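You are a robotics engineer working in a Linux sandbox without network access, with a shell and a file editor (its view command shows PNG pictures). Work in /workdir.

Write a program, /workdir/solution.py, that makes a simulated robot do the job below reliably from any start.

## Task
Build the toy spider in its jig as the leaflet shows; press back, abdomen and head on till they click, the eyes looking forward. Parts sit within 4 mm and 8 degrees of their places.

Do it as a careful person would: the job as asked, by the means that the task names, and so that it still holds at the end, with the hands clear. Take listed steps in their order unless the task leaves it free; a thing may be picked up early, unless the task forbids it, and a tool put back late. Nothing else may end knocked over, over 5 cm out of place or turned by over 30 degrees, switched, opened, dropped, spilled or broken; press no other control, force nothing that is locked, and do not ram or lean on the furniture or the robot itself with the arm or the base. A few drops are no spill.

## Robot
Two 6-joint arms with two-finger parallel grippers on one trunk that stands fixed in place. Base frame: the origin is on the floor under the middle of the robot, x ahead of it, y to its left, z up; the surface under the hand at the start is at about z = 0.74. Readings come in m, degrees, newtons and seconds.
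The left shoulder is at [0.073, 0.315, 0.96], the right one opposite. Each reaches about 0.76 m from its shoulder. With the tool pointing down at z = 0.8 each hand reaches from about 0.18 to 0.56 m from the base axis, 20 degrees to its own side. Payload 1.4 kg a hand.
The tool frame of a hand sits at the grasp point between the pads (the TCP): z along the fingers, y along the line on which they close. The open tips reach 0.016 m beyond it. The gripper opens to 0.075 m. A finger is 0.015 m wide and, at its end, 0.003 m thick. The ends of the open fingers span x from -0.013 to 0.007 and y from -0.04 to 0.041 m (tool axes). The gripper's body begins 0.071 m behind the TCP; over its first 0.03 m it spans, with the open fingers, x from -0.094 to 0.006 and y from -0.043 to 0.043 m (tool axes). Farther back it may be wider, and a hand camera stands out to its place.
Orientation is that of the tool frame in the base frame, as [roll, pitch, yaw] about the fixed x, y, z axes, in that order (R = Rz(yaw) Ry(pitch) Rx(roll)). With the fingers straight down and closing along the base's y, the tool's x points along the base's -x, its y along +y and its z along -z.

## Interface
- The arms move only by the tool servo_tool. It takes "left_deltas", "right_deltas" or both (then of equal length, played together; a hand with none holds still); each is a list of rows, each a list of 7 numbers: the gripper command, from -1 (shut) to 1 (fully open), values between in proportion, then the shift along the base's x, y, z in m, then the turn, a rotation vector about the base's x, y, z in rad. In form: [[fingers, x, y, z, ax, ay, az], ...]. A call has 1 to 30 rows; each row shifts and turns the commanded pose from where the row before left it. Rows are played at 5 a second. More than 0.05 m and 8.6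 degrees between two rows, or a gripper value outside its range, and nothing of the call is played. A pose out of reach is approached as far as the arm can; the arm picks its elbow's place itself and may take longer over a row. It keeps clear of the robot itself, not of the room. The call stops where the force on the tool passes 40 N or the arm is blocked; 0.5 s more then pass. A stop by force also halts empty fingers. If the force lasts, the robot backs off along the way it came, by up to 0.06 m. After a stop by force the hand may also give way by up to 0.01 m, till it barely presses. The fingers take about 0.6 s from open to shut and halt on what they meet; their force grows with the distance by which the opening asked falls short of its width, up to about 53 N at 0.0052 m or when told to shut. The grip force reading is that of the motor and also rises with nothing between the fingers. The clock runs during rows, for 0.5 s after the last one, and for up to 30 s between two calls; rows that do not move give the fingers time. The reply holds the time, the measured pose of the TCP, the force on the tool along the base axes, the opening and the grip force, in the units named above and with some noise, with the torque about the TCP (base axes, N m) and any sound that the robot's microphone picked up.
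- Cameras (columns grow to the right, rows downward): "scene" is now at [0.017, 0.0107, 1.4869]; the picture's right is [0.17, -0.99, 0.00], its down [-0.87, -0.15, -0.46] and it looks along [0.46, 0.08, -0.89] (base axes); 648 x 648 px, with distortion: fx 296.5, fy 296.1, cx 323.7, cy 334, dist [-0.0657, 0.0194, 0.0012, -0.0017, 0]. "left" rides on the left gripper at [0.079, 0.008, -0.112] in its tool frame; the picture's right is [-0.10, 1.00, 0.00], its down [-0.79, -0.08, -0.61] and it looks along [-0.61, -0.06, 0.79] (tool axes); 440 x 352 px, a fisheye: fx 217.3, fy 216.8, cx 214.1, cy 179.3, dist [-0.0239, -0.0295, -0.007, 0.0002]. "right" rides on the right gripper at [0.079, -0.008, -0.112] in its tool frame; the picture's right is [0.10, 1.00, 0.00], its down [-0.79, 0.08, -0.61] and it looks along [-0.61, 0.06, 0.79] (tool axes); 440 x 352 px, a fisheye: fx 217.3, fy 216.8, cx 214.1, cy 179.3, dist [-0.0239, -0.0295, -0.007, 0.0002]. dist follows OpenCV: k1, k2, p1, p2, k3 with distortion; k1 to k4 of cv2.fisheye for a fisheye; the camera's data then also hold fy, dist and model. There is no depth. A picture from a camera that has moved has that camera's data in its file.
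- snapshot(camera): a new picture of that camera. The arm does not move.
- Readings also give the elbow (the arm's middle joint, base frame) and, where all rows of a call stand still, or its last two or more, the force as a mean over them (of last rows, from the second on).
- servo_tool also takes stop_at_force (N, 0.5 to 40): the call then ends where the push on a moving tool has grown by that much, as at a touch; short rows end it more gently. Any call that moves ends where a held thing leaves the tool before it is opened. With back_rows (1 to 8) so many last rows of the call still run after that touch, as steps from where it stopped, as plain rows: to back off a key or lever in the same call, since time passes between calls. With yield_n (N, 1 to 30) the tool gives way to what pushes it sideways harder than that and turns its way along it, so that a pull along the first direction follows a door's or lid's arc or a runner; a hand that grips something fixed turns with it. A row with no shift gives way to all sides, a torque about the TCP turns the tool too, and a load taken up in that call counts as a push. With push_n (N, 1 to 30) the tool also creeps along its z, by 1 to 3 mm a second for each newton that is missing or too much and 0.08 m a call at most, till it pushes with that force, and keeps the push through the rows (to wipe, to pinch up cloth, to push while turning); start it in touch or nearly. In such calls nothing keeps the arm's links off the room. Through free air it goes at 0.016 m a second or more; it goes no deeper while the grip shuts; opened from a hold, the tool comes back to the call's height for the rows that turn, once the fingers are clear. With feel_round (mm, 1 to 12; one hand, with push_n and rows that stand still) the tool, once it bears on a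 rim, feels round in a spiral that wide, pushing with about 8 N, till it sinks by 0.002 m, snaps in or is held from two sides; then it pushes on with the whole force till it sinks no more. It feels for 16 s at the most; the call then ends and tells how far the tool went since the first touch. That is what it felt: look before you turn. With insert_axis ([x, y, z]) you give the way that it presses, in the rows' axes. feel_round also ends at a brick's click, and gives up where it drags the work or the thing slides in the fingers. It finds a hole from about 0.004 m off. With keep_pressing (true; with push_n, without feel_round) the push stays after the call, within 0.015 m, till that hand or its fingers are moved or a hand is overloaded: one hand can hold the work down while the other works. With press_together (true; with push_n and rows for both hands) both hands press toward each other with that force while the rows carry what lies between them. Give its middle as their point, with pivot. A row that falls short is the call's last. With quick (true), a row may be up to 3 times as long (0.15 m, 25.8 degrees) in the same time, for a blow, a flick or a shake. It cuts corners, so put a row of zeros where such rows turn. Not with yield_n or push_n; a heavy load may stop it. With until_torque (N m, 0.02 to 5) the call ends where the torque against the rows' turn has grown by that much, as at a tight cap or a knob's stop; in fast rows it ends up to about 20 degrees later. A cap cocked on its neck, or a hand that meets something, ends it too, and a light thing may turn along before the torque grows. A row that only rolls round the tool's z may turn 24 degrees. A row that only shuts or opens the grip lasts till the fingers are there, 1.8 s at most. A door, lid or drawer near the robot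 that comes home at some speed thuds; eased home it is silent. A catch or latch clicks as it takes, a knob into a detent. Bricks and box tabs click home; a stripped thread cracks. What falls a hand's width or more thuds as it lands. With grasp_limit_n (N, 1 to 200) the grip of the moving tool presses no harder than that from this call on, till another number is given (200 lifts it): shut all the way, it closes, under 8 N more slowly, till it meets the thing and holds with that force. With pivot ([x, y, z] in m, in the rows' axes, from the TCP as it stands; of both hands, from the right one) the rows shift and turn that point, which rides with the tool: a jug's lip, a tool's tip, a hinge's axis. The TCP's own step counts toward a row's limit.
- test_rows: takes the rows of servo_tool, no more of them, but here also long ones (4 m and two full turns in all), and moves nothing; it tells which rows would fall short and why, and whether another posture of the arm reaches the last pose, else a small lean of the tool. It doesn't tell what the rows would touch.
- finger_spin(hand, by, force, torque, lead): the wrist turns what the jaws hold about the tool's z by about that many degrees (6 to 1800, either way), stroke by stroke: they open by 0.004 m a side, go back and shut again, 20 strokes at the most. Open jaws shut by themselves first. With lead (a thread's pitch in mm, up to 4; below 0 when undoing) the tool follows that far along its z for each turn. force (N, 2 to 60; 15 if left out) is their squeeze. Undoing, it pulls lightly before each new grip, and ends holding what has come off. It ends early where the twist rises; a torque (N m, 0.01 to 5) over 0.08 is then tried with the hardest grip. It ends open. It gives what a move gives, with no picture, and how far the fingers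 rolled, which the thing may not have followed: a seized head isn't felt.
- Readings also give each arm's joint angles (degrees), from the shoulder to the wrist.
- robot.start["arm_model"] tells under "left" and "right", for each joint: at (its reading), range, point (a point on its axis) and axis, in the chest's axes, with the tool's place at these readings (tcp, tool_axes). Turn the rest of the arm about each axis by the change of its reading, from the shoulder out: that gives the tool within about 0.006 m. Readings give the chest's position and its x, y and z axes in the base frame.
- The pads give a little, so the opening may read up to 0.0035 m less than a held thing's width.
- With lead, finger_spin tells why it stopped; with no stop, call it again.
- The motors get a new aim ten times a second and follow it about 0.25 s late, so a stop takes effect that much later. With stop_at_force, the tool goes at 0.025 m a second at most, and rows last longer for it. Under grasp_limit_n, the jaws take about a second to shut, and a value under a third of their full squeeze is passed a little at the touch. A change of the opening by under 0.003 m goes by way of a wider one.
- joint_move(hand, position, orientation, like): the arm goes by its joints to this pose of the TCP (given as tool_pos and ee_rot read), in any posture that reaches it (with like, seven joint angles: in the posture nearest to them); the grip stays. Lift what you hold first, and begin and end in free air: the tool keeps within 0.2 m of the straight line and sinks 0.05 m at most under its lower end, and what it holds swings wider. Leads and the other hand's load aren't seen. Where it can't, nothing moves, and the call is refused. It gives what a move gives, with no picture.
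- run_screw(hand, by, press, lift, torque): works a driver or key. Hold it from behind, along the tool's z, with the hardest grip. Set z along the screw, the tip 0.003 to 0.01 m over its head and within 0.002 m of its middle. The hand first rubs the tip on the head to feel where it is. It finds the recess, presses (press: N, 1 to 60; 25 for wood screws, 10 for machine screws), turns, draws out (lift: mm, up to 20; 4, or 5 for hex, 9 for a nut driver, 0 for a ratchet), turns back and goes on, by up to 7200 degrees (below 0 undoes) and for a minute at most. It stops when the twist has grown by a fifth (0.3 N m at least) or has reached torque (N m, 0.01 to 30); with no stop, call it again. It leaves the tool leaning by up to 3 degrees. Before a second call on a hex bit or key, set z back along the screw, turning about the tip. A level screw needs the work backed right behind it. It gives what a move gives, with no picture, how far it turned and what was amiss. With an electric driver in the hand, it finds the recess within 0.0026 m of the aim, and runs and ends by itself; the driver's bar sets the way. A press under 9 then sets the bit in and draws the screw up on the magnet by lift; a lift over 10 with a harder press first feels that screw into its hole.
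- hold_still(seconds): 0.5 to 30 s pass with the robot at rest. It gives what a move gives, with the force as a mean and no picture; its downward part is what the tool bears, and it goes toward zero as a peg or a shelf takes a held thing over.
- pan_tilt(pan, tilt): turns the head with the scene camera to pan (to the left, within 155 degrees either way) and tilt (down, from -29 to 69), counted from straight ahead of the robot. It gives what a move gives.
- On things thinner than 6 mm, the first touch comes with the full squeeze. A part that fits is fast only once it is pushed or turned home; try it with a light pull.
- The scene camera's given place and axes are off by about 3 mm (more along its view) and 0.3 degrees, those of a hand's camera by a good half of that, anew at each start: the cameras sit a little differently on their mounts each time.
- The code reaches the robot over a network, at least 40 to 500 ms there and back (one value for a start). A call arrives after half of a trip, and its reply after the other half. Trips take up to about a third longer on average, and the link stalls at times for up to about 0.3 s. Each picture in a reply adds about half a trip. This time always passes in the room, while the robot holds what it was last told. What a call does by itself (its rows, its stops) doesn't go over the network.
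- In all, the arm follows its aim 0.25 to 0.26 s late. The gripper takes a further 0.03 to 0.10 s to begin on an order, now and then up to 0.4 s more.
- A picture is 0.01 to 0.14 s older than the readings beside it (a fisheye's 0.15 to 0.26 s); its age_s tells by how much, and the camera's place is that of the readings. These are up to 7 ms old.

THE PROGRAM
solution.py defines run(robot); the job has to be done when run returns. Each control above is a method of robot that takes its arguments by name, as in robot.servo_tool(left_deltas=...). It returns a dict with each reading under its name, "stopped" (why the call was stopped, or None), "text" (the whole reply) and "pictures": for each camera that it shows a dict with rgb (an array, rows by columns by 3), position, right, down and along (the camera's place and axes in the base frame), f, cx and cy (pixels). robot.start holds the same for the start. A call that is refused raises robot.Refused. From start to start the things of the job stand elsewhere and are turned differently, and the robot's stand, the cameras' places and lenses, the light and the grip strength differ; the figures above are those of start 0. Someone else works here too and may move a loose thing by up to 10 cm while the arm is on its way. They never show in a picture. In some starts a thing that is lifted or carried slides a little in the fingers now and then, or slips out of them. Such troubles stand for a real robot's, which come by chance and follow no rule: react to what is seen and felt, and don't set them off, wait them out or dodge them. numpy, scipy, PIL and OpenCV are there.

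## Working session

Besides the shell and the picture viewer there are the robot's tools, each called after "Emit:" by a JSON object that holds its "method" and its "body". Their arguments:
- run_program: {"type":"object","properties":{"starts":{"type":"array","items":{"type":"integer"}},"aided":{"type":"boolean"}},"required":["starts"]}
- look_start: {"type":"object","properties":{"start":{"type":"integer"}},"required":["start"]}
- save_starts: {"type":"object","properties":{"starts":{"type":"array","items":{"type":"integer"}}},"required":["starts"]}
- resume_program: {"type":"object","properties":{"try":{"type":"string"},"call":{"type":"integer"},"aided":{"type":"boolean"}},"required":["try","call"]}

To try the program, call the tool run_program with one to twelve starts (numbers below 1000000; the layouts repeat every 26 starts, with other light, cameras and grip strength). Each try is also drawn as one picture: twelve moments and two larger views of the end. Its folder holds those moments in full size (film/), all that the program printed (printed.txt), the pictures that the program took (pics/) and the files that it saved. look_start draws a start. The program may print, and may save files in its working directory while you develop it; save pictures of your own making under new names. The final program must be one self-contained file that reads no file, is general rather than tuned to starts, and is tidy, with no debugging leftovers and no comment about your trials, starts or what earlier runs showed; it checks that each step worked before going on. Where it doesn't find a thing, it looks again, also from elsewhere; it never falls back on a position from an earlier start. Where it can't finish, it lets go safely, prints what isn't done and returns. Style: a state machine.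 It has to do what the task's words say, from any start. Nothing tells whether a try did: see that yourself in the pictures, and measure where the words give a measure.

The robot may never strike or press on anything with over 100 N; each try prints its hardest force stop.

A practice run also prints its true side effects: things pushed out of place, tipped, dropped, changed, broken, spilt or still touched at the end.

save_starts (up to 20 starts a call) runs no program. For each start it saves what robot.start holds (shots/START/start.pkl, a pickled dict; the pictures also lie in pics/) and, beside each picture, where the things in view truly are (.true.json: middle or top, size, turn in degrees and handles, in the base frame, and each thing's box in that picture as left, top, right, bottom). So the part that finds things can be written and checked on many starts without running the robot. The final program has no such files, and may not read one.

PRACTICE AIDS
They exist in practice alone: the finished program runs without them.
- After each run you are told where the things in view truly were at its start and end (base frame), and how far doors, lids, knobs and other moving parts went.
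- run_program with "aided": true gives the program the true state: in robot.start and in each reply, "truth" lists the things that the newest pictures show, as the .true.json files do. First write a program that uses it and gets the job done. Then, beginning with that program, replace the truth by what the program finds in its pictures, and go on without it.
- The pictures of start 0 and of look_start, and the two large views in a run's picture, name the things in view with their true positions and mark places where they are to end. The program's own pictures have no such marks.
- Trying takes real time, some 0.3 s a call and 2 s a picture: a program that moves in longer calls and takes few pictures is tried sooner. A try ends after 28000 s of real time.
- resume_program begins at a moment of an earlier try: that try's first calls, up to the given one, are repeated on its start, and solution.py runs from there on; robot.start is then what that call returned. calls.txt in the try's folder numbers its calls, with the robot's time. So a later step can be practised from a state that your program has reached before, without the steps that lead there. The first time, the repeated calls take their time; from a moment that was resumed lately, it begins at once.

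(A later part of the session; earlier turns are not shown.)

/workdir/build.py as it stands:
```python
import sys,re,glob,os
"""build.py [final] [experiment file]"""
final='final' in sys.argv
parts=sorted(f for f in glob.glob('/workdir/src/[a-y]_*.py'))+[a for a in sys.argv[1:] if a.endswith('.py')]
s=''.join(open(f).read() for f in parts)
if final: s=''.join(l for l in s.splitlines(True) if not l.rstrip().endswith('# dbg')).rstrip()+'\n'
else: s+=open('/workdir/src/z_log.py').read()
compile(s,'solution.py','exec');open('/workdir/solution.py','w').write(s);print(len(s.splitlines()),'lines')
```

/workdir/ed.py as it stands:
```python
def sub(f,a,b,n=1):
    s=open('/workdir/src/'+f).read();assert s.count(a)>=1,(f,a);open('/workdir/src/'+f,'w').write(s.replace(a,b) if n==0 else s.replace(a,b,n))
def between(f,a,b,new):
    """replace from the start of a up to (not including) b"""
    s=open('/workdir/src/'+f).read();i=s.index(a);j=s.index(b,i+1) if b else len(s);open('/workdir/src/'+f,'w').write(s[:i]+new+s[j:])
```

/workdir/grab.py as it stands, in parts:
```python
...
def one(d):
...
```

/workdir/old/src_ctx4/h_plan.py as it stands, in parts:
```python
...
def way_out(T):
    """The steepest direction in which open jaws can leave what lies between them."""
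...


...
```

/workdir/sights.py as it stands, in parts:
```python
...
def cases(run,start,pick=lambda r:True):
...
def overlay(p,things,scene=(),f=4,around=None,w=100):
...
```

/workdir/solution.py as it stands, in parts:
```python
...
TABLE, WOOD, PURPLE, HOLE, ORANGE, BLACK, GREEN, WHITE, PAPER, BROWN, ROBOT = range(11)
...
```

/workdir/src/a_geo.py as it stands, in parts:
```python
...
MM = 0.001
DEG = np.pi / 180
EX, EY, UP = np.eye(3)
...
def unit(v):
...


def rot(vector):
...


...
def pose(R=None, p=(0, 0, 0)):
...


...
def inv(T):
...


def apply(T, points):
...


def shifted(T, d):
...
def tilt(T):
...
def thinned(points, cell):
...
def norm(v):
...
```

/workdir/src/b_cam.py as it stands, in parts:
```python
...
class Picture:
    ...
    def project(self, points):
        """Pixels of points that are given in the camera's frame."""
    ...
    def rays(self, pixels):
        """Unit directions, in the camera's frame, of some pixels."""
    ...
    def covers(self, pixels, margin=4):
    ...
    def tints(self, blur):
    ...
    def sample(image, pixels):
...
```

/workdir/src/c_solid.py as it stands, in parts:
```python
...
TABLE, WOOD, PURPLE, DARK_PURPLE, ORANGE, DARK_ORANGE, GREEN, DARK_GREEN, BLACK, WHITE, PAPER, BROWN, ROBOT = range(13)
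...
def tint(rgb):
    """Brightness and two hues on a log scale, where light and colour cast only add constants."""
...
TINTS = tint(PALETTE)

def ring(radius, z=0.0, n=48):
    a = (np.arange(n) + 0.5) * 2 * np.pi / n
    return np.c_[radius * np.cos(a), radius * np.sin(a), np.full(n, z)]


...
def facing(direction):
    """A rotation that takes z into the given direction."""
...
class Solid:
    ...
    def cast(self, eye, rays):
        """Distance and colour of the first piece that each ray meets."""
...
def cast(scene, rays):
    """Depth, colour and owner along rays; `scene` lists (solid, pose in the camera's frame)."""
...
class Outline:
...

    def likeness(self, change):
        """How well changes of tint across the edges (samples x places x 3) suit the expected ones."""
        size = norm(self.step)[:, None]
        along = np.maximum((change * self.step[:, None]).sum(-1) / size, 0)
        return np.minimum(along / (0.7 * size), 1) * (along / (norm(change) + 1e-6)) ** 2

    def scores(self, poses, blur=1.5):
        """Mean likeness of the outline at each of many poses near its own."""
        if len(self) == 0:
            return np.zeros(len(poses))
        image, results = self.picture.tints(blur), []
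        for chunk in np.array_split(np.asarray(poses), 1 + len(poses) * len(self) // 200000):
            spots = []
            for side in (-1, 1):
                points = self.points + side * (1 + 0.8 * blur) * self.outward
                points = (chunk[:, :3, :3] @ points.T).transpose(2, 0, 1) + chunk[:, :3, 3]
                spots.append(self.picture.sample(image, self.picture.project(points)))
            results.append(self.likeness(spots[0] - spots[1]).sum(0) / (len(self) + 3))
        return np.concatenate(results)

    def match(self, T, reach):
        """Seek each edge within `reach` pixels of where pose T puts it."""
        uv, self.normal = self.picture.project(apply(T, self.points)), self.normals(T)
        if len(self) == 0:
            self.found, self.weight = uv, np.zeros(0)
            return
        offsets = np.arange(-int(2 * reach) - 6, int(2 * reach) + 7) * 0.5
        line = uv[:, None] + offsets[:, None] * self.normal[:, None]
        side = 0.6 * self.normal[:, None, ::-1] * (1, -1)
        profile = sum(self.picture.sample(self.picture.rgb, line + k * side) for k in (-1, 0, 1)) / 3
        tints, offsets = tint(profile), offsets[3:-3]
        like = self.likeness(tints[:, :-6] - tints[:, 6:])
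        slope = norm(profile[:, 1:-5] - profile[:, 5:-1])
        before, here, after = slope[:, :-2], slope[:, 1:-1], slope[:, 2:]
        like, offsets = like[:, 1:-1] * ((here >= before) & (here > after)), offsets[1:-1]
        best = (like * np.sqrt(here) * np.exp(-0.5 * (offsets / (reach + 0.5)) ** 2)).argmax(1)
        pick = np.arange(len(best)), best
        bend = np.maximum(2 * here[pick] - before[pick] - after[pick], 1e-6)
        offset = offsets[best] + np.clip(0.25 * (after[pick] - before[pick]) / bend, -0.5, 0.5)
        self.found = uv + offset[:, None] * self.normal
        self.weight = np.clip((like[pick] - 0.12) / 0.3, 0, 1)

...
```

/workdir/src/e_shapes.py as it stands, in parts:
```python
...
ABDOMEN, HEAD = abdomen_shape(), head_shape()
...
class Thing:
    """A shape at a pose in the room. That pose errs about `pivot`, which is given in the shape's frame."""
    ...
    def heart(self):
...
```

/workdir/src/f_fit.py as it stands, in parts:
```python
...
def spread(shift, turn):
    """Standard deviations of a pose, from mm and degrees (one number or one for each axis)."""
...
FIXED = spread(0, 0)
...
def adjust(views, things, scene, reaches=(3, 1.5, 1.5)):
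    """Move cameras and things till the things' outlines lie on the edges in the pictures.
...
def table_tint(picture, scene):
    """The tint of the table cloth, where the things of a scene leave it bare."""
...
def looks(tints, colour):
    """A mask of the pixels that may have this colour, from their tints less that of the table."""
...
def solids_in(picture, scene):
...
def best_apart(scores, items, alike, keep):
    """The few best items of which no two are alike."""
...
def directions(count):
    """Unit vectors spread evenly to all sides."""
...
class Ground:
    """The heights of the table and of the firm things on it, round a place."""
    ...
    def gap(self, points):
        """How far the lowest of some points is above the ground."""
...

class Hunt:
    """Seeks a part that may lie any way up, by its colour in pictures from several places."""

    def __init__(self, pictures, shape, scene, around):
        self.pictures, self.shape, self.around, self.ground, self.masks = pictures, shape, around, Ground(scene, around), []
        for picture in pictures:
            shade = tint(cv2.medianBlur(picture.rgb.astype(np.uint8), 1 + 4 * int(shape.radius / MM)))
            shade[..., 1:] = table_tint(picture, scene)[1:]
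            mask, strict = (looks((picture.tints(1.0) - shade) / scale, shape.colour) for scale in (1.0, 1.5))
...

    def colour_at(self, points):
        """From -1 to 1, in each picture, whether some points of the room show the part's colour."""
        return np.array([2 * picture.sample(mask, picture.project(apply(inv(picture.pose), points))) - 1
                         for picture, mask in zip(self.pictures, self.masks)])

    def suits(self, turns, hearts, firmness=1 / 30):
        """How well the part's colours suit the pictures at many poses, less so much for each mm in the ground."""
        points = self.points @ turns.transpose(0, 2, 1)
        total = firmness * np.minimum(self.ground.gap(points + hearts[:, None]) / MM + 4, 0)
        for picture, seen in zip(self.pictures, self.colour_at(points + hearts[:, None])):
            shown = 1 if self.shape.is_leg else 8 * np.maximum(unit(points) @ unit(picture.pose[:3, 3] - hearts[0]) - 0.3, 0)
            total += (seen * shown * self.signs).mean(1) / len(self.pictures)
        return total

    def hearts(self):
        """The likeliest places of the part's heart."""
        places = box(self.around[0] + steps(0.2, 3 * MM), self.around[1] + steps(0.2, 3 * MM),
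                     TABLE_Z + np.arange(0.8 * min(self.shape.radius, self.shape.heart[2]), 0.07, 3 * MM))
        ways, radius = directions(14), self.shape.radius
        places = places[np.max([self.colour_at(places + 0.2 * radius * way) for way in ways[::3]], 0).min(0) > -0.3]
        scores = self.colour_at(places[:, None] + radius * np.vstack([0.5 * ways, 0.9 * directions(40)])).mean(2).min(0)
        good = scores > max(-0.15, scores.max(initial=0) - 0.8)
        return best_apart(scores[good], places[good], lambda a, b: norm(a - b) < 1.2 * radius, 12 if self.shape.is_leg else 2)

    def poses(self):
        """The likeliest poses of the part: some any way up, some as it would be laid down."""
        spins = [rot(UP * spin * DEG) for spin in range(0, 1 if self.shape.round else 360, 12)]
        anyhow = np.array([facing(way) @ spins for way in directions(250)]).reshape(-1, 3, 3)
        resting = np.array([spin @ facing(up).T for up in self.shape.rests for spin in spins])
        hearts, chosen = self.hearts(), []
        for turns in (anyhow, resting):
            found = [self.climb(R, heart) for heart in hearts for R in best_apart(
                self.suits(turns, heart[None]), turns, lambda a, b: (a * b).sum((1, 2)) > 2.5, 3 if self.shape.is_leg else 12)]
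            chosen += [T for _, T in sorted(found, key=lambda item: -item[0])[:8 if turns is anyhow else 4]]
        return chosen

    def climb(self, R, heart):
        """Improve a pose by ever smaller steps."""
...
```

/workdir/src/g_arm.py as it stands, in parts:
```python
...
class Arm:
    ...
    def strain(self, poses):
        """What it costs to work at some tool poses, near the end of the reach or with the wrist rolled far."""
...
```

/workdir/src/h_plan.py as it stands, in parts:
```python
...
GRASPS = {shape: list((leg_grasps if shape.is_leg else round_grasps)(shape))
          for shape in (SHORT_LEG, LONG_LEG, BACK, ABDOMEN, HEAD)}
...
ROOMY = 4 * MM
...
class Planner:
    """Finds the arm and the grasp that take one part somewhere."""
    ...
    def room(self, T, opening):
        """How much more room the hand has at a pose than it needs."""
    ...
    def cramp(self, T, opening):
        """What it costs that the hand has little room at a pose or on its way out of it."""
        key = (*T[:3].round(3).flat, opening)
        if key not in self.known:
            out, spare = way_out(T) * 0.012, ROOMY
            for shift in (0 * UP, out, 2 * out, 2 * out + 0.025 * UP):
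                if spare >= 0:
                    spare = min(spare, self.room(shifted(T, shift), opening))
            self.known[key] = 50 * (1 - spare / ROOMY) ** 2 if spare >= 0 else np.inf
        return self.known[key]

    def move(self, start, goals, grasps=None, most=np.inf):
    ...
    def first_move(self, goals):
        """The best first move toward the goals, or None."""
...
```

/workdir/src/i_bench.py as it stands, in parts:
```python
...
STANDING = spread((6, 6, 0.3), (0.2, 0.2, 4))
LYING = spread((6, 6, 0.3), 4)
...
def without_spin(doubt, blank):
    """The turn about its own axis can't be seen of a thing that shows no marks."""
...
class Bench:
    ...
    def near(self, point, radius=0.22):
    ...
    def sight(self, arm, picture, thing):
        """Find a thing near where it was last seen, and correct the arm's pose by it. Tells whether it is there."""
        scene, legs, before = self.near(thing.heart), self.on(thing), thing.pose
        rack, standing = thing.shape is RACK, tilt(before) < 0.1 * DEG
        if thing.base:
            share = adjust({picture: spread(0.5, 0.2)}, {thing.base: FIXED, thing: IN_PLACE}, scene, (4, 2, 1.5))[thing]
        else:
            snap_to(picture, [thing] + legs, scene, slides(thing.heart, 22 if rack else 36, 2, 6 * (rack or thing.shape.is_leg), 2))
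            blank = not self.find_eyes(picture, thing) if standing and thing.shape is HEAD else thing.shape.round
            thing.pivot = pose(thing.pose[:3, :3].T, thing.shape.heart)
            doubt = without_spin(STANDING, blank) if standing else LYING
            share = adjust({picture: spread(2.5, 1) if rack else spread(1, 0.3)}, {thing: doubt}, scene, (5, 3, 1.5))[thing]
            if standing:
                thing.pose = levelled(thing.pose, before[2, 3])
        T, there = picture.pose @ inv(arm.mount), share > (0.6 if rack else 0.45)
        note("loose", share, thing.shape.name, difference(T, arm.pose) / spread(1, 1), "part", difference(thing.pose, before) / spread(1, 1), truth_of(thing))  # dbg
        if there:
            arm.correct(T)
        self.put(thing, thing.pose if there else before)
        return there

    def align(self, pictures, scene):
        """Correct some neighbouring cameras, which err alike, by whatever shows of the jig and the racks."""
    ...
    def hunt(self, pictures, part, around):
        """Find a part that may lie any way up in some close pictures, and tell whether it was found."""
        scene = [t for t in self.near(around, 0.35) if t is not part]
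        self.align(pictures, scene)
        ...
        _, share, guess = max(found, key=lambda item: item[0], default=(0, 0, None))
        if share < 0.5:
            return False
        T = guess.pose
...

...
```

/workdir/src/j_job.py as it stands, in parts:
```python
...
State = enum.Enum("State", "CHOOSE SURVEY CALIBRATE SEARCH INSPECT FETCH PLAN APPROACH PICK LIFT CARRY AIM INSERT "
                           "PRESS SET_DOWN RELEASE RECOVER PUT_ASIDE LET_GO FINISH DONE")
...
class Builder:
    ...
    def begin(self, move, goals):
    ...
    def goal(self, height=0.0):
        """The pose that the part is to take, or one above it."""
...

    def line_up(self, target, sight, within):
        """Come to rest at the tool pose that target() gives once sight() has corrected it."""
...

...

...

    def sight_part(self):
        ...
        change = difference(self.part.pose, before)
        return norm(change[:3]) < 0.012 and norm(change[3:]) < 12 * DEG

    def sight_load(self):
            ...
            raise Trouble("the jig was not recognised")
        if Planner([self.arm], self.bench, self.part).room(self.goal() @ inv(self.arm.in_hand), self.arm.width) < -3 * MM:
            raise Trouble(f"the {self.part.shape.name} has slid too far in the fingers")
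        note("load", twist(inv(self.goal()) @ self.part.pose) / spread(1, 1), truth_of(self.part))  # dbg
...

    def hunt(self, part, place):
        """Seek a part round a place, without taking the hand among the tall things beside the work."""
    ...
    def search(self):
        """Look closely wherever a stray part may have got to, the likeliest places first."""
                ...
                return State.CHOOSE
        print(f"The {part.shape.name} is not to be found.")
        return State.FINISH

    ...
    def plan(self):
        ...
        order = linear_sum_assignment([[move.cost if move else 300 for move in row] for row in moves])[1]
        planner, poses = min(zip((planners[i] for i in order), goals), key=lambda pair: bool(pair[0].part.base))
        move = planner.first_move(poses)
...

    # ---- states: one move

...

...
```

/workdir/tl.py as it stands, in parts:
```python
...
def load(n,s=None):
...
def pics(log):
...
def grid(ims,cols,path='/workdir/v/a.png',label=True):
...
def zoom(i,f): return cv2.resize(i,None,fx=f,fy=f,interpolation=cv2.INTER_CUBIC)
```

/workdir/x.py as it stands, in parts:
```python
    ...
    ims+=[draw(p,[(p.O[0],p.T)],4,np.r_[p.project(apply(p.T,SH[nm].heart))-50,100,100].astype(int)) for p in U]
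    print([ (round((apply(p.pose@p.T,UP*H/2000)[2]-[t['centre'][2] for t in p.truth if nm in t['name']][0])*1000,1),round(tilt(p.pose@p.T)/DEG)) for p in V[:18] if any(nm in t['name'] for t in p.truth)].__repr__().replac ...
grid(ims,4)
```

```bash
cd /workdir && python3 - <<'E'
from ed import *
between('c_solid.py','    def likeness(self, change):','    def scores(','')
sub('c_solid.py','''def ring(radius, z=0.0''','''def likeness(change, step):
    """How well changes of tint across some edges (samples x places x 3) suit the expected ones (samples x 3)."""
    size = norm(step)[:, None]
    along = np.maximum((change * step[:, None]).sum(-1) / size, 0)
    return np.minimum(along / (0.7 * size), 1) * (along / (norm(change) + 1e-6)) ** 2


def ring(radius, z=0.0''')
sub('c_solid.py','self.likeness(spots[0] - spots[1])','likeness(spots[0] - spots[1], self.step)')
sub('c_solid.py','self.likeness(tints[:, :-6] - tints[:, 6:])','likeness(tints[:, :-6] - tints[:, 6:], self.step)')
between('f_fit.py','class Hunt:','    def colour_at','''def pattern(shape):
    """Pairs of points, from the heart, to both sides of a part's stripes, eyes and hole, and the step of tint between."""
    ways = directions(1500 if shape in (ABDOMEN, HEAD) else 1)
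    depth, colour = map(np.concatenate, zip(*(shape.solid.cast(shape.heart + 0.1 * way, -way[None]) for way in ways)))
    points = (0.1 - depth[:, None]) * ways
    pairs = np.argwhere((np.abs(norm(points[:, None] - points) - 3.2 * MM) < 0.6 * MM) & (colour[:, None] < colour))
    a, b = pairs[::1 + len(pairs) // 200].T
    return points[[a, b]], TINTS[colour[a]] - TINTS[colour[b]]


class Hunt:
    """Seeks a part that may lie any way up, by its colours in pictures from several places."""

    def __init__(self, pictures, shape, scene, around):
        self.pictures, self.shape, self.scene, self.around = pictures, shape, scene, around
        self.points, self.pattern = thinned(shape.cloud, 6 * MM) - shape.heart, pattern(shape)
        self.ground, self.masks = Ground(scene, around), []
        for picture in pictures:
            shade = tint(cv2.medianBlur(picture.rgb.astype(np.uint8), 1 + 4 * int(shape.radius / MM)))
            shade[..., 1:] = table_tint(picture, scene)[1:]
            mask, strict = (looks((picture.tints(1.0) - shade) / scale, shape.colour) for scale in (1.0, 1.5))
            rows, cols = np.nonzero(mask)
            if len(rows):
                known = cast(solids_in(picture, scene), picture.rays(np.c_[cols, rows]))[1]
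                free = ~np.isin(known, (shape.colour, DARK_PURPLE, PAPER, BROWN, ROBOT)) & picture.covers(np.c_[cols, rows], 12)
                mask[rows, cols] = free * np.maximum(strict[rows, cols], np.where(known == TABLE, 0.8, 0.4))
            self.masks.append(cv2.GaussianBlur(mask, (0, 0), 1.5))

''')
between('f_fit.py','    def suits(','    def hearts(','''    def suits(self, turns, hearts, firmness=1 / 30):
        """How well the part's colours suit the pictures at many poses, less so much for each mm in the ground."""
        if self.shape in (ABDOMEN, HEAD):
            return np.mean([self.pattern_shows(picture, turns, hearts) for picture in self.pictures], 0)
        points = self.points @ turns.transpose(0, 2, 1) + hearts[:, None]
        return self.colour_at(points).mean((0, 2)) + firmness * np.minimum(self.ground.gap(points) / MM + 4, 0)

    def pattern_shows(self, picture, turns, hearts):
        pairs, step = self.pattern
        points = np.einsum("tij,spj->spti", turns, pairs)
        a, b = picture.sample(picture.tints(0.7), picture.project(apply(inv(picture.pose), points + hearts)))
        shown = np.clip(2 * unit(points[0]) @ unit(picture.pose[:3, 3] - hearts[0]) - 0.4, 0, 1)
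        return 4 * (shown * (likeness(a - b, step) - 0.2)).mean(0)

''')
sub('f_fit.py','''        return best_apart(scores[good], places[good], lambda a, b: norm(a - b) < 1.2 * radius, 12 if self.shape.is_leg else 2)
''','''        hearts = best_apart(scores[good], places[good], lambda a, b: norm(a - b) < 1.2 * radius, 12)
        return hearts if self.shape.is_leg else [self.centred(heart) for heart in hearts[:2]]

    def centred(self, heart):
        """The middle of a round part's outline."""
        guess = Thing(self.shape, pose(p=heart - self.shape.heart))
        adjust({picture: FIXED for picture in self.pictures}, {guess: spread(4, 0)}, self.scene, (5, 3, 2))
        return guess.heart
''')
E
python3 t14.py 21:0:150 21:0:183 21:0:190 | cut -c1-40 | paste - - -;  python3 t15.py 21
```

```text
21:0:150 [array([295.1, -21.6, 763.3]), 	78->85 share 0.72 suits 0.01 unrest 3 TR	157->154 share 0.66 suits -0.07 unrest 2
152->156 share 0.60 suits -0.06 unrest 2	169->168 share 0.42 suits -0.08 unrest 2	160->166 share 0.70 suits -0.07 unrest 2
155->148 share 0.65 suits -0.04 unrest 2	158->158 share 0.65 suits -0.06 unrest 2	170->162 share 0.57 suits -0.07 unrest 2
15->36 share 0.37 suits -0.14 unrest 2 T	18->17 share 0.27 suits -0.15 unrest 1 T	21:0:183 [array([295.4,  32.5, 757.8]), 
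92->93 share 0.92 suits 0.66 unrest 1 TR	92->93 share 0.92 suits 0.66 unrest 1 TR	51->46 share 0.89 suits 0.56 unrest 2 TR
50->46 share 0.88 suits 0.56 unrest 2 TR	98->93 share 0.77 suits 0.54 unrest 2 TR	96->93 share 0.77 suits 0.54 unrest 2 TR
101->93 share 0.85 suits 0.37 unrest 0 T	97->93 share 0.86 suits 0.37 unrest 0 TR	13->20 share 0.66 suits 0.01 unrest 1 TR
12->27 share 0.66 suits 0.05 unrest 3 TR	5->29 share 0.59 suits 0.02 unrest 5 TRU	5->31 share 0.66 suits 0.03 unrest 4 TRU
21:0:190 [array([298.6,  27.2, 757.6]), 	132->123 share 0.86 suits 0.64 unrest 1 	130->123 share 0.86 suits 0.64 unrest 1 
128->125 share 0.83 suits 0.58 unrest 2 	132->124 share 0.84 suits 0.57 unrest 2 	130->124 share 0.83 suits 0.56 unrest 1 
128->125 share 0.80 suits 0.48 unrest 2 	130->125 share 0.82 suits 0.49 unrest 3 	128->125 share 0.80 suits 0.48 unrest 1 
22->18 share 0.80 suits 0.24 unrest 3 TR	21->17 share 0.82 suits 0.23 unrest 3 TR	22->11 share 0.69 suits 0.08 unrest 1 TR
23->14 share 0.71 suits 0.13 unrest 1 TR		
(21, 0) p97a -1/0 s0.27 4s; p99a 0/0 s0.8 5s; p107a 113/111 s0.96 7s; p114a 148/147 s0.81 6s; p124a 154/152 s0.85 4s; p128a 154/152 s0.83 4s; p132a 153/152 s0.85 4s; p136a 153/152 s0.84 5s; p140a 154/152 s0.82 5s; p150a 85/85 s0.72 6s; p158a 0/0 s0.79 5s; p171h 118/119 s0.96 6s; p176h 117/119 s0.94 6s; p183h 93/90 s0.92 5s; p190h 123/119 s0.87 7s;
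(21, 11) 
(21, 13) 
```

```bash
cd /workdir && python3 - <<'E'
from ed import *
sub('i_bench.py','''without_spin(STANDING, blank) if standing else LYING''','''LYING if thing.shape.is_leg and not standing else without_spin(STANDING, blank)''')
sub('j_job.py','''        return norm(change[:3]) < 0.012 and norm(change[3:]) < 12 * DEG
''','''        return norm(change[:3]) < 0.012 and norm(change[3:]) < 12 * DEG and self.has_room(self.part.pose @ self.grasp.pose)
''')
sub('j_job.py','''        if Planner([self.arm], self.bench, self.part).room(self.goal() @ inv(self.arm.in_hand), self.arm.width) < -3 * MM:
''','''        if not self.has_room(self.goal() @ inv(self.arm.in_hand)):
''')
sub('j_job.py','''    def line_up(self''','''    def has_room(self, T):
        return Planner([self.arm], self.bench, self.part).room(T, self.arm.width) > -3 * MM

    def line_up(self''')
E
grep -A14 "DROP long" runs/021_start1[13]/notes.txt -h | grep "hunt\|DROP" | cut -c1-130;  python3 - <<'E'
from tl import *
import re
ims=[]
for s in (9,11,13):
    N=open(f'runs/021_start{s}/notes.txt').read();N=N[N.rindex('DROP'):];p=int(re.search(r'p(\d+) hunt',N).group(1));print(s,p)
    P=pics(load(21,s));ims+=[zoom(P[i][1]['rgb'][0:230,80:360],2) for i in (p-1,p)]
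grid(ims[::2]+ims[1::2],3)
E
```

```text
c150 p42 DROP long leg [ 589.4 -317.5  845.2]
c160 p44 hunt [(0.33, 0.25, 65, 27), (0.32, 0.23, 64, 21), (0.21, 0.14, 74, 37), (0.2, 0.13, 68, 24), (0.18, 0.13, 67, 29)]
c168 p46 hunt [(0.38, 0.27, 107, 7), (0.31, 0.21, 121, 7), (0.28, 0.19, 109, 6), (0.25, 0.14, 61, 15), (0.25, 0.14, 62, 16)]
c156 p43 DROP long leg [516.9   8.6 880.1]
c168 p45 hunt [(0.49, 0.24, 84, 46), (0.47, 0.18, 79, 41), (0.45, 0.26, 87, 38), (0.43, 0.21, 74, 43), (0.41, 0.15, 80, 51)]
c178 p47 hunt [(0.23, 0.06, 44, 20), (0.22, 0.07, 109, 29), (0.21, 0.06, 108, 26), (0.19, 0.07, 106, 41), (0.18, 0.1, 121, 14)]
9 11
11 44
13 45
```

View /workdir/v/a.png

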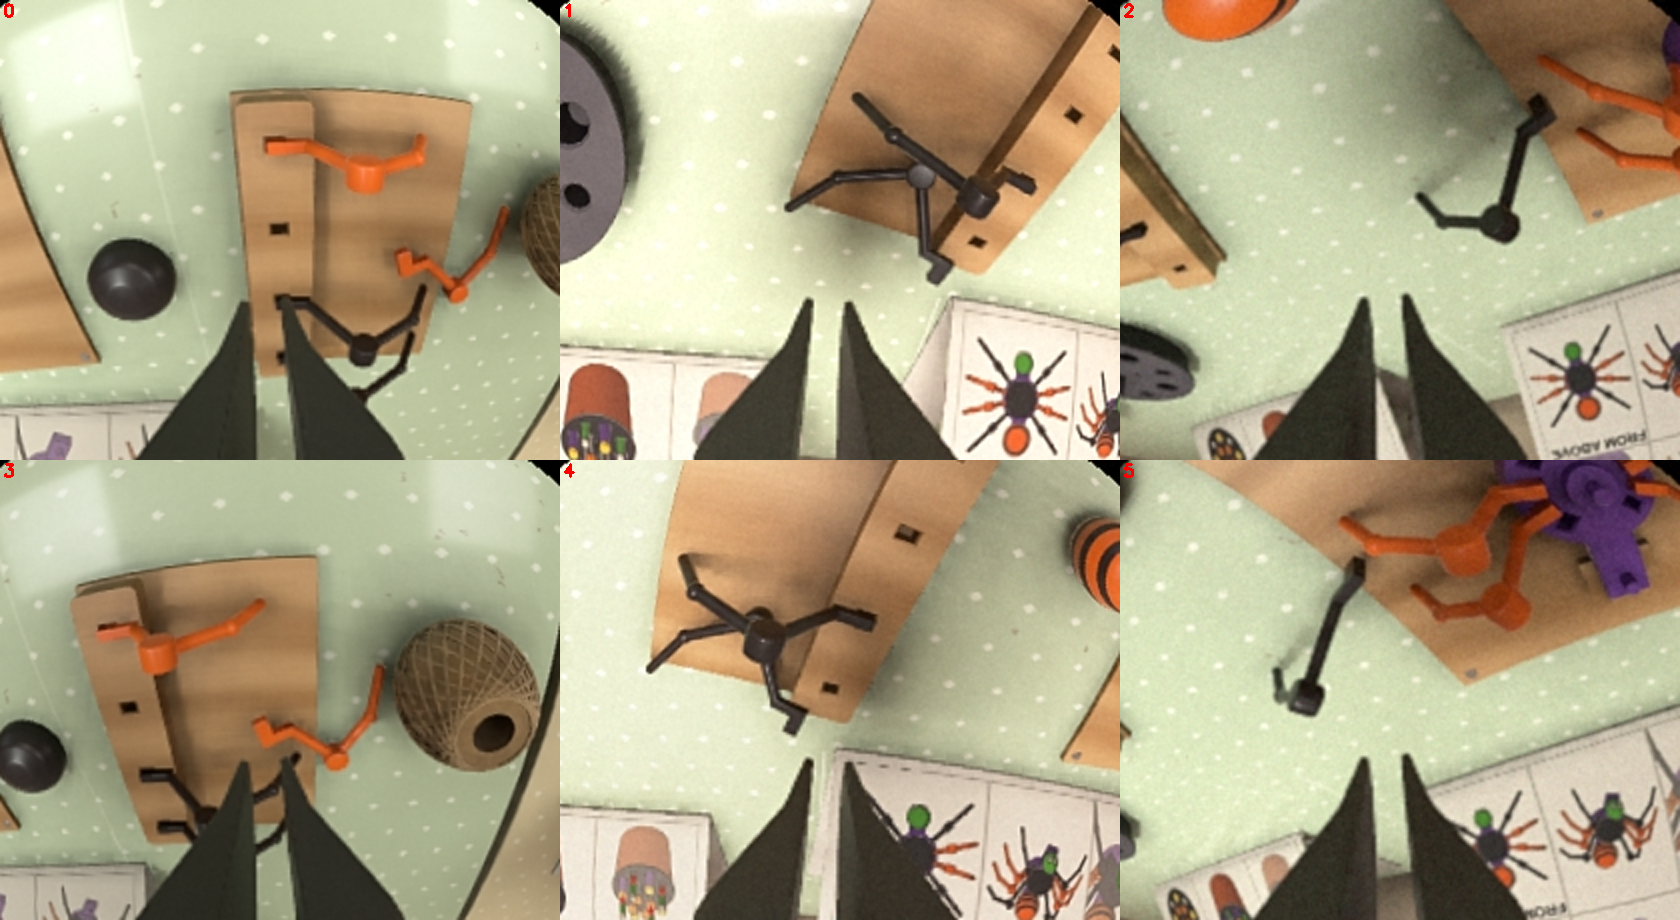

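```bash
cd /workdir && timeout 200 python3 -c "
import grab;grab.one('runs/021_start9')"; cat > t19.py <<'E'
from sights import *
run,s,pn=map(int,sys.argv[1].split(':'))
arms={}
for r,b,arm,ps,t in cases(run,s,lambda r:r['p']<=pn):
    if arm: arms[arm.name]=arm
b.hunt(ps,t,r['rest'][0]);P=Planner(list(arms.values()),b,t);print(t.pose)
for a in arms.values():
    G=GRASPS[t.shape];st=a.strain(t.pose@np.array([g.pose for g in G]))
    print(a.name,sorted([(round(P.room(t.pose@g.pose,g.opening_before)*1000,1),round(g.cost),round(x),round(tilt(-t.pose@g.pose)/DEG),P.cramp(t.pose@g.pose,g.opening_before)<1e9) for g,x in zip(G,st) if x<1e9])[::-1][:12])
E
python3 t19.py 21:9:11 | sed 's/np.float64//g; s/np\.//g'; python3 t14.py 21:13:45 | cut -c1-120 | head -5; python3 t13.py 21:13:45 21:11:44 | cut -c1-100
```

```text
[[-0.2  0.   1.   0.5]
 [ 1.   0.2  0.2  0.3]
 [-0.2  1.  -0.1  0.8]
 [ 0.   0.   0.   1. ]]
right []
left [((-1.0), 83, 8, 19, False), ((-1.3), 87, 2, 28, False), ((-1.3), 83, 5, 8, False), ((-1.9), 87, 1, 13, False), ((-2.0), 93, 1, 32, False), ((-2.0), 90, 1, 22, False), ((-4.5), 90, 2, 38, False), ((-10.9), 93, 2, 48, False)]
21:13:45 [array([523. ,  11.3, 790.6]), array([517. ,  17.3, 799.6]), array([529. ,   8.3, 784.6])]
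78->83 share 0.42 suits 0.40 unrest 44 TRUE d[-58.6  17.6 -24. ] z0.777 dyaw 165 tilt 0
78->87 share 0.51 suits 0.38 unrest 38 TRUE d[-71.3  14.2 -20.5] z0.777 dyaw 155 tilt 0
72->79 share 0.40 suits 0.44 unrest 52 TRUE d[-46.6  27.3 -23.9] z0.777 dyaw 25 tilt 0
73->80 share 0.40 suits 0.52 unrest 51 TRUE d[-52.6  27.2 -23.3] z0.777 dyaw 36 tilt 0
21:13:45 align [0. 0. 0.] 305.81 | hunt [(0.49, 0.24, 84, 46), (0.47, 0.18, 79, 41), (0.45, 0.26, 87Traceback (most recent call last):
  File "/workdir/t13.py", line 8, in <module>
    l=min([x for x in r['truth'] if x['name'].endswith(t.shape.name) and t.shape.is_leg<=(x['tilt']>5)],key=lambda x:norm((x['centre']-r['rest'][0])[:2]));c=np.array(l['centre'])
ValueError: min() iterable argument is empty
```

View /workdir/v/a.png

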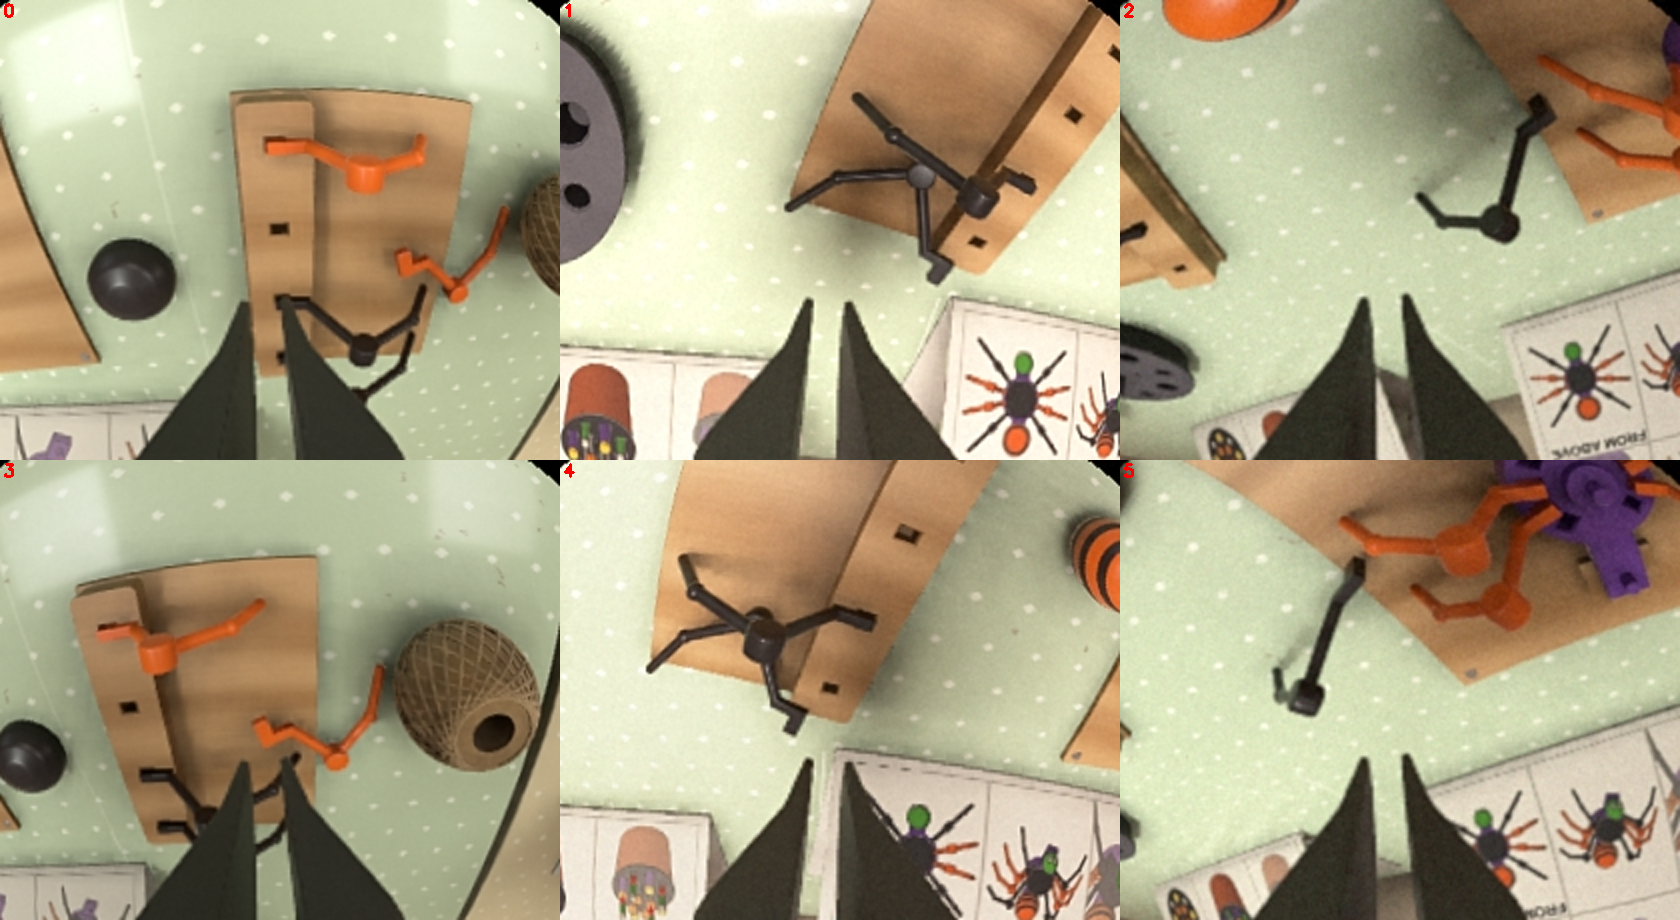

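```bash
cd /workdir && python3 - <<'E'
from ed import *
sub('f_fit.py','''for up in self.shape.rests for spin in spins])''','''for up in (UP, *self.shape.rests) for spin in spins])''')
sub('f_fit.py','''3 if self.shape.is_leg else 12''','''4 if self.shape.is_leg else 8''')
between('h_plan.py','            out, spare = way_out','        return self.known[key]','''            out, spare = way_out(T) * 0.012, ROOMY
            least = -2 * MM * (self.part.shape.is_leg and not self.part.base)       # the tips may brush what it lies on
            for shift in (0 * UP, out, 2 * out, 2 * out + 0.025 * UP):
                if spare >= least:
                    spare = min(spare, self.room(shifted(T, shift), opening))
            self.known[key] = 50 * (1 - spare / ROOMY) ** 2 if spare >= least else np.inf
''')
between('j_job.py','        planner, poses = min(zip','    # ---- states: one move','''        for planner, poses in sorted(zip((planners[i] for i in order), goals), key=lambda pair: bool(pair[0].part.base)):
            move = planner.part not in bench.strays and planner.first_move(poses)
            if move:
                return self.begin(move, poses)
        print(f"There is no {shape.name} that can be grasped.")
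        return State.FINISH

''')
sub('j_job.py','''        print(f"The {part.shape.name} is not to be found.")
        return State.FINISH''','''        print(f"The {part.shape.name} is not to be found.")
        return State.PLAN''')
E
python3 t14.py 21:13:45 | cut -c1-50 | paste - - -; python3 t4.py 21 | cut -c1-170; python3 build.py
```

```text
21:13:45 [array([523. ,  11.3, 790.6]), array([517	78->83 share 0.42 suits 0.40 unrest 44 TRUE d[-58.	78->87 share 0.51 suits 0.38 unrest 38 TRUE d[-71.
72->79 share 0.40 suits 0.44 unrest 52 TRUE d[-46.	73->80 share 0.40 suits 0.52 unrest 51 TRUE d[-52.	78->74 share 0.46 suits 0.45 unrest 43 TRUE d[-59.
73->68 share 0.45 suits 0.42 unrest 41 TRUE d[-53.	72->77 share 0.35 suits 0.29 unrest 40 TRUE d[-62.	83->84 share 0.49 suits 0.49 unrest 46 TRUE d[-55.
79->86 share 0.42 suits 0.43 unrest 44 TRUE d[-59.	78->89 share 0.35 suits 0.46 unrest 42 TRUE d[-73.	77->85 share 0.41 suits 0.37 unrest 45 TRUE d[-55.
76->73 share 0.41 suits 0.47 unrest 41 TRUE d[-62.		
021_start0 True tw [][0.527, 0.59] ba 5 he 4 ab 6 be[72 22] ra[56 56] ra[39 39] ab[47 46] ba[95 95] he[63 63] tw[48] 6
021_start11 True tw [0.584 0.407][] ba 3 he 4 ab 1 be[73 18] ra[56 56] ra[50 50] ab[61 60] ba[95 95] he[63 62] tw[80] 12
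021_start13 True tw [][0.504, 0.581] ba 5 he 4 ab 4 be[79 19] ra[60 60] ra[57 57] ab[78 78] ba[95 95] he[87 87] tw[52] 9
021_start2 True tw 4 ba 2 he 3 ab 4 be[70 22] ra[64 64] ra[50 49] ab[62 59] ba[95 95] he[80 79] tw[76] 12
021_start5 True tw 1053 ba 1 he 1 ab 3 be[74 18] ra[58 58] ra[51 50] ab[62 59] ba[95 95] he[83 83] tw[71 51] 6
021_start9 True tw 4 ba 1 he 1 ab 1 be[74 16] ra[61 61] ra[56 55] ab[66 58] ba[96 96] he[86 86] tw[80] 9
1993 lines
```

```bash
cd /workdir && cat > t20.py <<'E'
from sights import *
for r,b,arm,ps,t in cases(21,13,lambda r:r['k']=='hunt' and r['p']==45):
    around=r['rest'][0];scene=[x for x in b.near(around,.35) if x is not t];b.align(ps,scene)
    H=Hunt(ps,t.shape,scene+[b.leaflet],around)
    print([(x['centre'],x['tilt'],x['yaw']) for x in r['truth'] if 'long' in x['name']])
    for h in H.hearts()[:4]:
        sc,T=max((H.climb(rot(UP*y*DEG),h) for y in(-84,-72,-60)),key=lambda x:x[0]);print(h*1000,sc,tilt(T)/DEG,H.suits(T[None,:3,:3],apply(T,t.shape.heart)[None],0))
    g=Thing(t.shape,H.climb(rot(UP*-72*DEG),H.hearts()[1])[1])
    ims=[overlay(p,[g],scene,3,g.heart,130) for p in ps]
    for p,m in zip(ps,H.masks):
        u,v=p.project(apply(inv(p.pose),g.heart)).astype(int);ims.append(cv2.resize(np.dstack([(m[max(0,v-65):v+65,max(0,u-65):u+65]*255).astype(np.uint8)]*3),(390,390)))
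    grid(ims,4)
E
python3 t20.py
```

```text
[([0.602, 0.401, 0.777], 0, 97.0), ([0.647, 0.407, 0.777], 0, 97.0), ([0.399, -0.181, 0.777], 0, -119.0), ([0.515, 0.009, 0.772], 1, -71.0)]
[523.   11.3 790.6] 0.32348716259002686 1.2500000000001863 [0.3]
[517.   17.3 799.6] 0.4208955764770508 12.561354639236278 [0.4]
[529.    8.3 784.6] 0.33707064390182495 9.756857708525818 [0.3]
[ 439.  -189.7  802.6] -0.21908146142959595 25.72931598670516 [-0.2]
```

View /workdir/v/a.png

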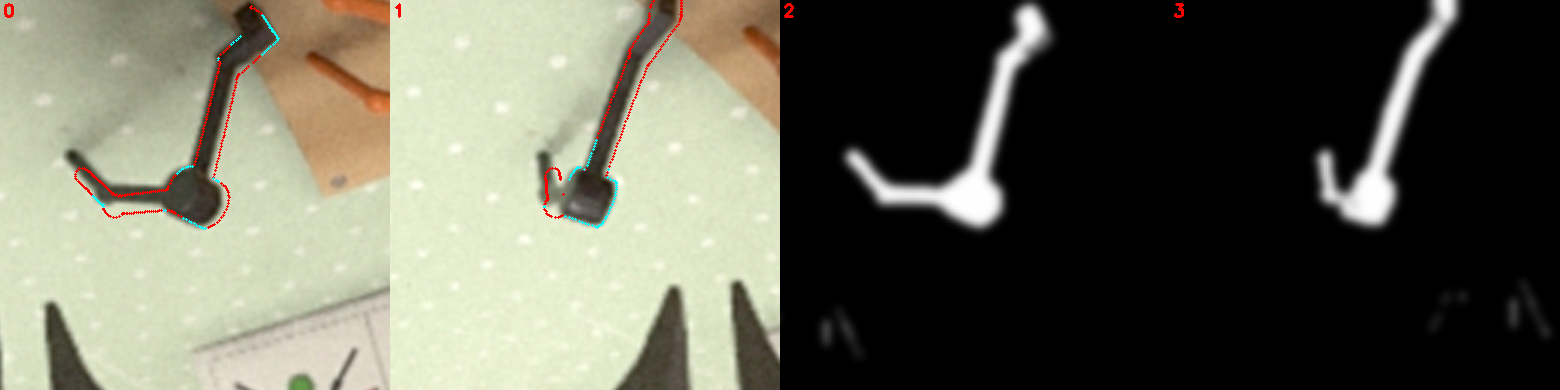

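```bash
cd /workdir && python3 - <<'E'
from ed import *
between('f_fit.py','''        """The likeliest poses of the part''','    def climb(','''        """The likeliest poses of the part: some any way up, some standing, some lying on either side."""
        spins = [rot(UP * spin * DEG) for spin in range(0, 1 if self.shape.round else 360, 12)]
        hearts, chosen = self.hearts(), []
        for ups, keep in ((directions(250), 8), ([UP], 2), ([EY], 2), ([-EY], 2)):
            turns = np.array([spin @ facing(up).T for up in ups for spin in spins])
            found = [self.climb(R, heart) for heart in hearts for R in best_apart(
                self.suits(turns, heart[None]), turns, lambda a, b: (a * b).sum((1, 2)) > 2.5, 3 if self.shape.is_leg else 8)]
            chosen += [T for _, T in sorted(found, key=lambda item: -item[0])[:keep]]
        return chosen

''')
E
python3 t14.py 21:13:45 | cut -c1-50 | paste - - -; (timeout 550 python3 t12.py 20 21 > /tmp/o2; grep -c FOUND /tmp/o /tmp/o2; diff <(grep "^(20" /tmp/o | awk '{print $1,$2,$3,/FOUND/}') <(grep "^(20" /tmp/o2 | awk '{print $1,$2,$3,/FOUND/}')); python3 build.py
```

```text
21:13:45 [array([523. ,  11.3, 790.6]), array([517	79->87 share 0.42 suits 0.40 unrest 45 TRUE d[-55.	76->81 share 0.32 suits 0.33 unrest 48 TRUE d[-57.
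76->79 share 0.40 suits 0.32 unrest 38 TRUE d[-65.	79->79 share 0.44 suits 0.50 unrest 40 TRUE d[-66.	72->79 share 0.43 suits 0.43 unrest 51 TRUE d[-45.
79->88 share 0.42 suits 0.36 unrest 46 TRUE d[-57.	76->80 share 0.37 suits 0.32 unrest 39 TRUE d[-58.	78->75 share 0.30 suits 0.47 unrest 43 TRUE d[-60.
9->16 share 0.64 suits 0.21 unrest 10 TRUE d[-9.1 	15->18 share 0.63 suits 0.27 unrest 17 TRUE d[-9. 	75->79 share 0.41 suits 0.42 unrest 54 TRUE d[-47.
75->79 share 0.43 suits 0.58 unrest 41 TRUE d[-58.	79->86 share 0.42 suits 0.43 unrest 44 TRUE d[-59.	78->89 share 0.35 suits 0.46 unrest 42 TRUE d[-73.
/tmp/o:45
/tmp/o2:32
2c2
< (20, 0) p13 0
---
> (20, 0) p13 1
16c16
< (20, 0) p98 1
---
> (20, 0) p98 0
22c22
< (20, 0) p110 0
---
> (20, 0) p110 1
46,77d45
< (20, 2) p11 1
< (20, 2) p27 1
< (20, 2) p29 0
< (20, 2) p31 1
< (20, 2) p33 1
< (20, 2) p35 0
< (20, 2) p37 0
< (20, 2) p39 0
< (20, 2) p41 0
< (20, 2) p43 0
< (20, 2) p45 0
< (20, 2) p47 0
< (20, 2) p49 0
< (20, 5) p11 1
< (20, 5) p27 1
< (20, 5) p29 0
< (20, 5) p31 1
< (20, 5) p33 1
< (20, 5) p35 1
< (20, 5) p37 0
< (20, 5) p39 0
< (20, 5) p41 0
< (20, 5) p43 0
< (20, 5) p45 0
< (20, 5) p47 0
< (20, 5) p49 0
< (20, 5) p51 0
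< (20, 9) p11 1
< (20, 9) p27 1
< (20, 9) p40 1
< (20, 9) p51 1
< (20, 9) p54 1
1992 lines
```

```bash
cd /workdir && python3 - <<'E'
from ed import *
sub('f_fit.py','([UP], 2), ([EY], 2), ([-EY], 2)','([UP], 2), ([EY], 3), ([-EY], 3)')
sub('i_bench.py','''        if share < 0.5:
''','''        if share < (0.5 if part.shape.colour == ORANGE else 0.6):      # orange hardly stands out from wood
''')
E
python3 build.py; cp -r src old/src_ctx7a
```

```text
1992 lines
```

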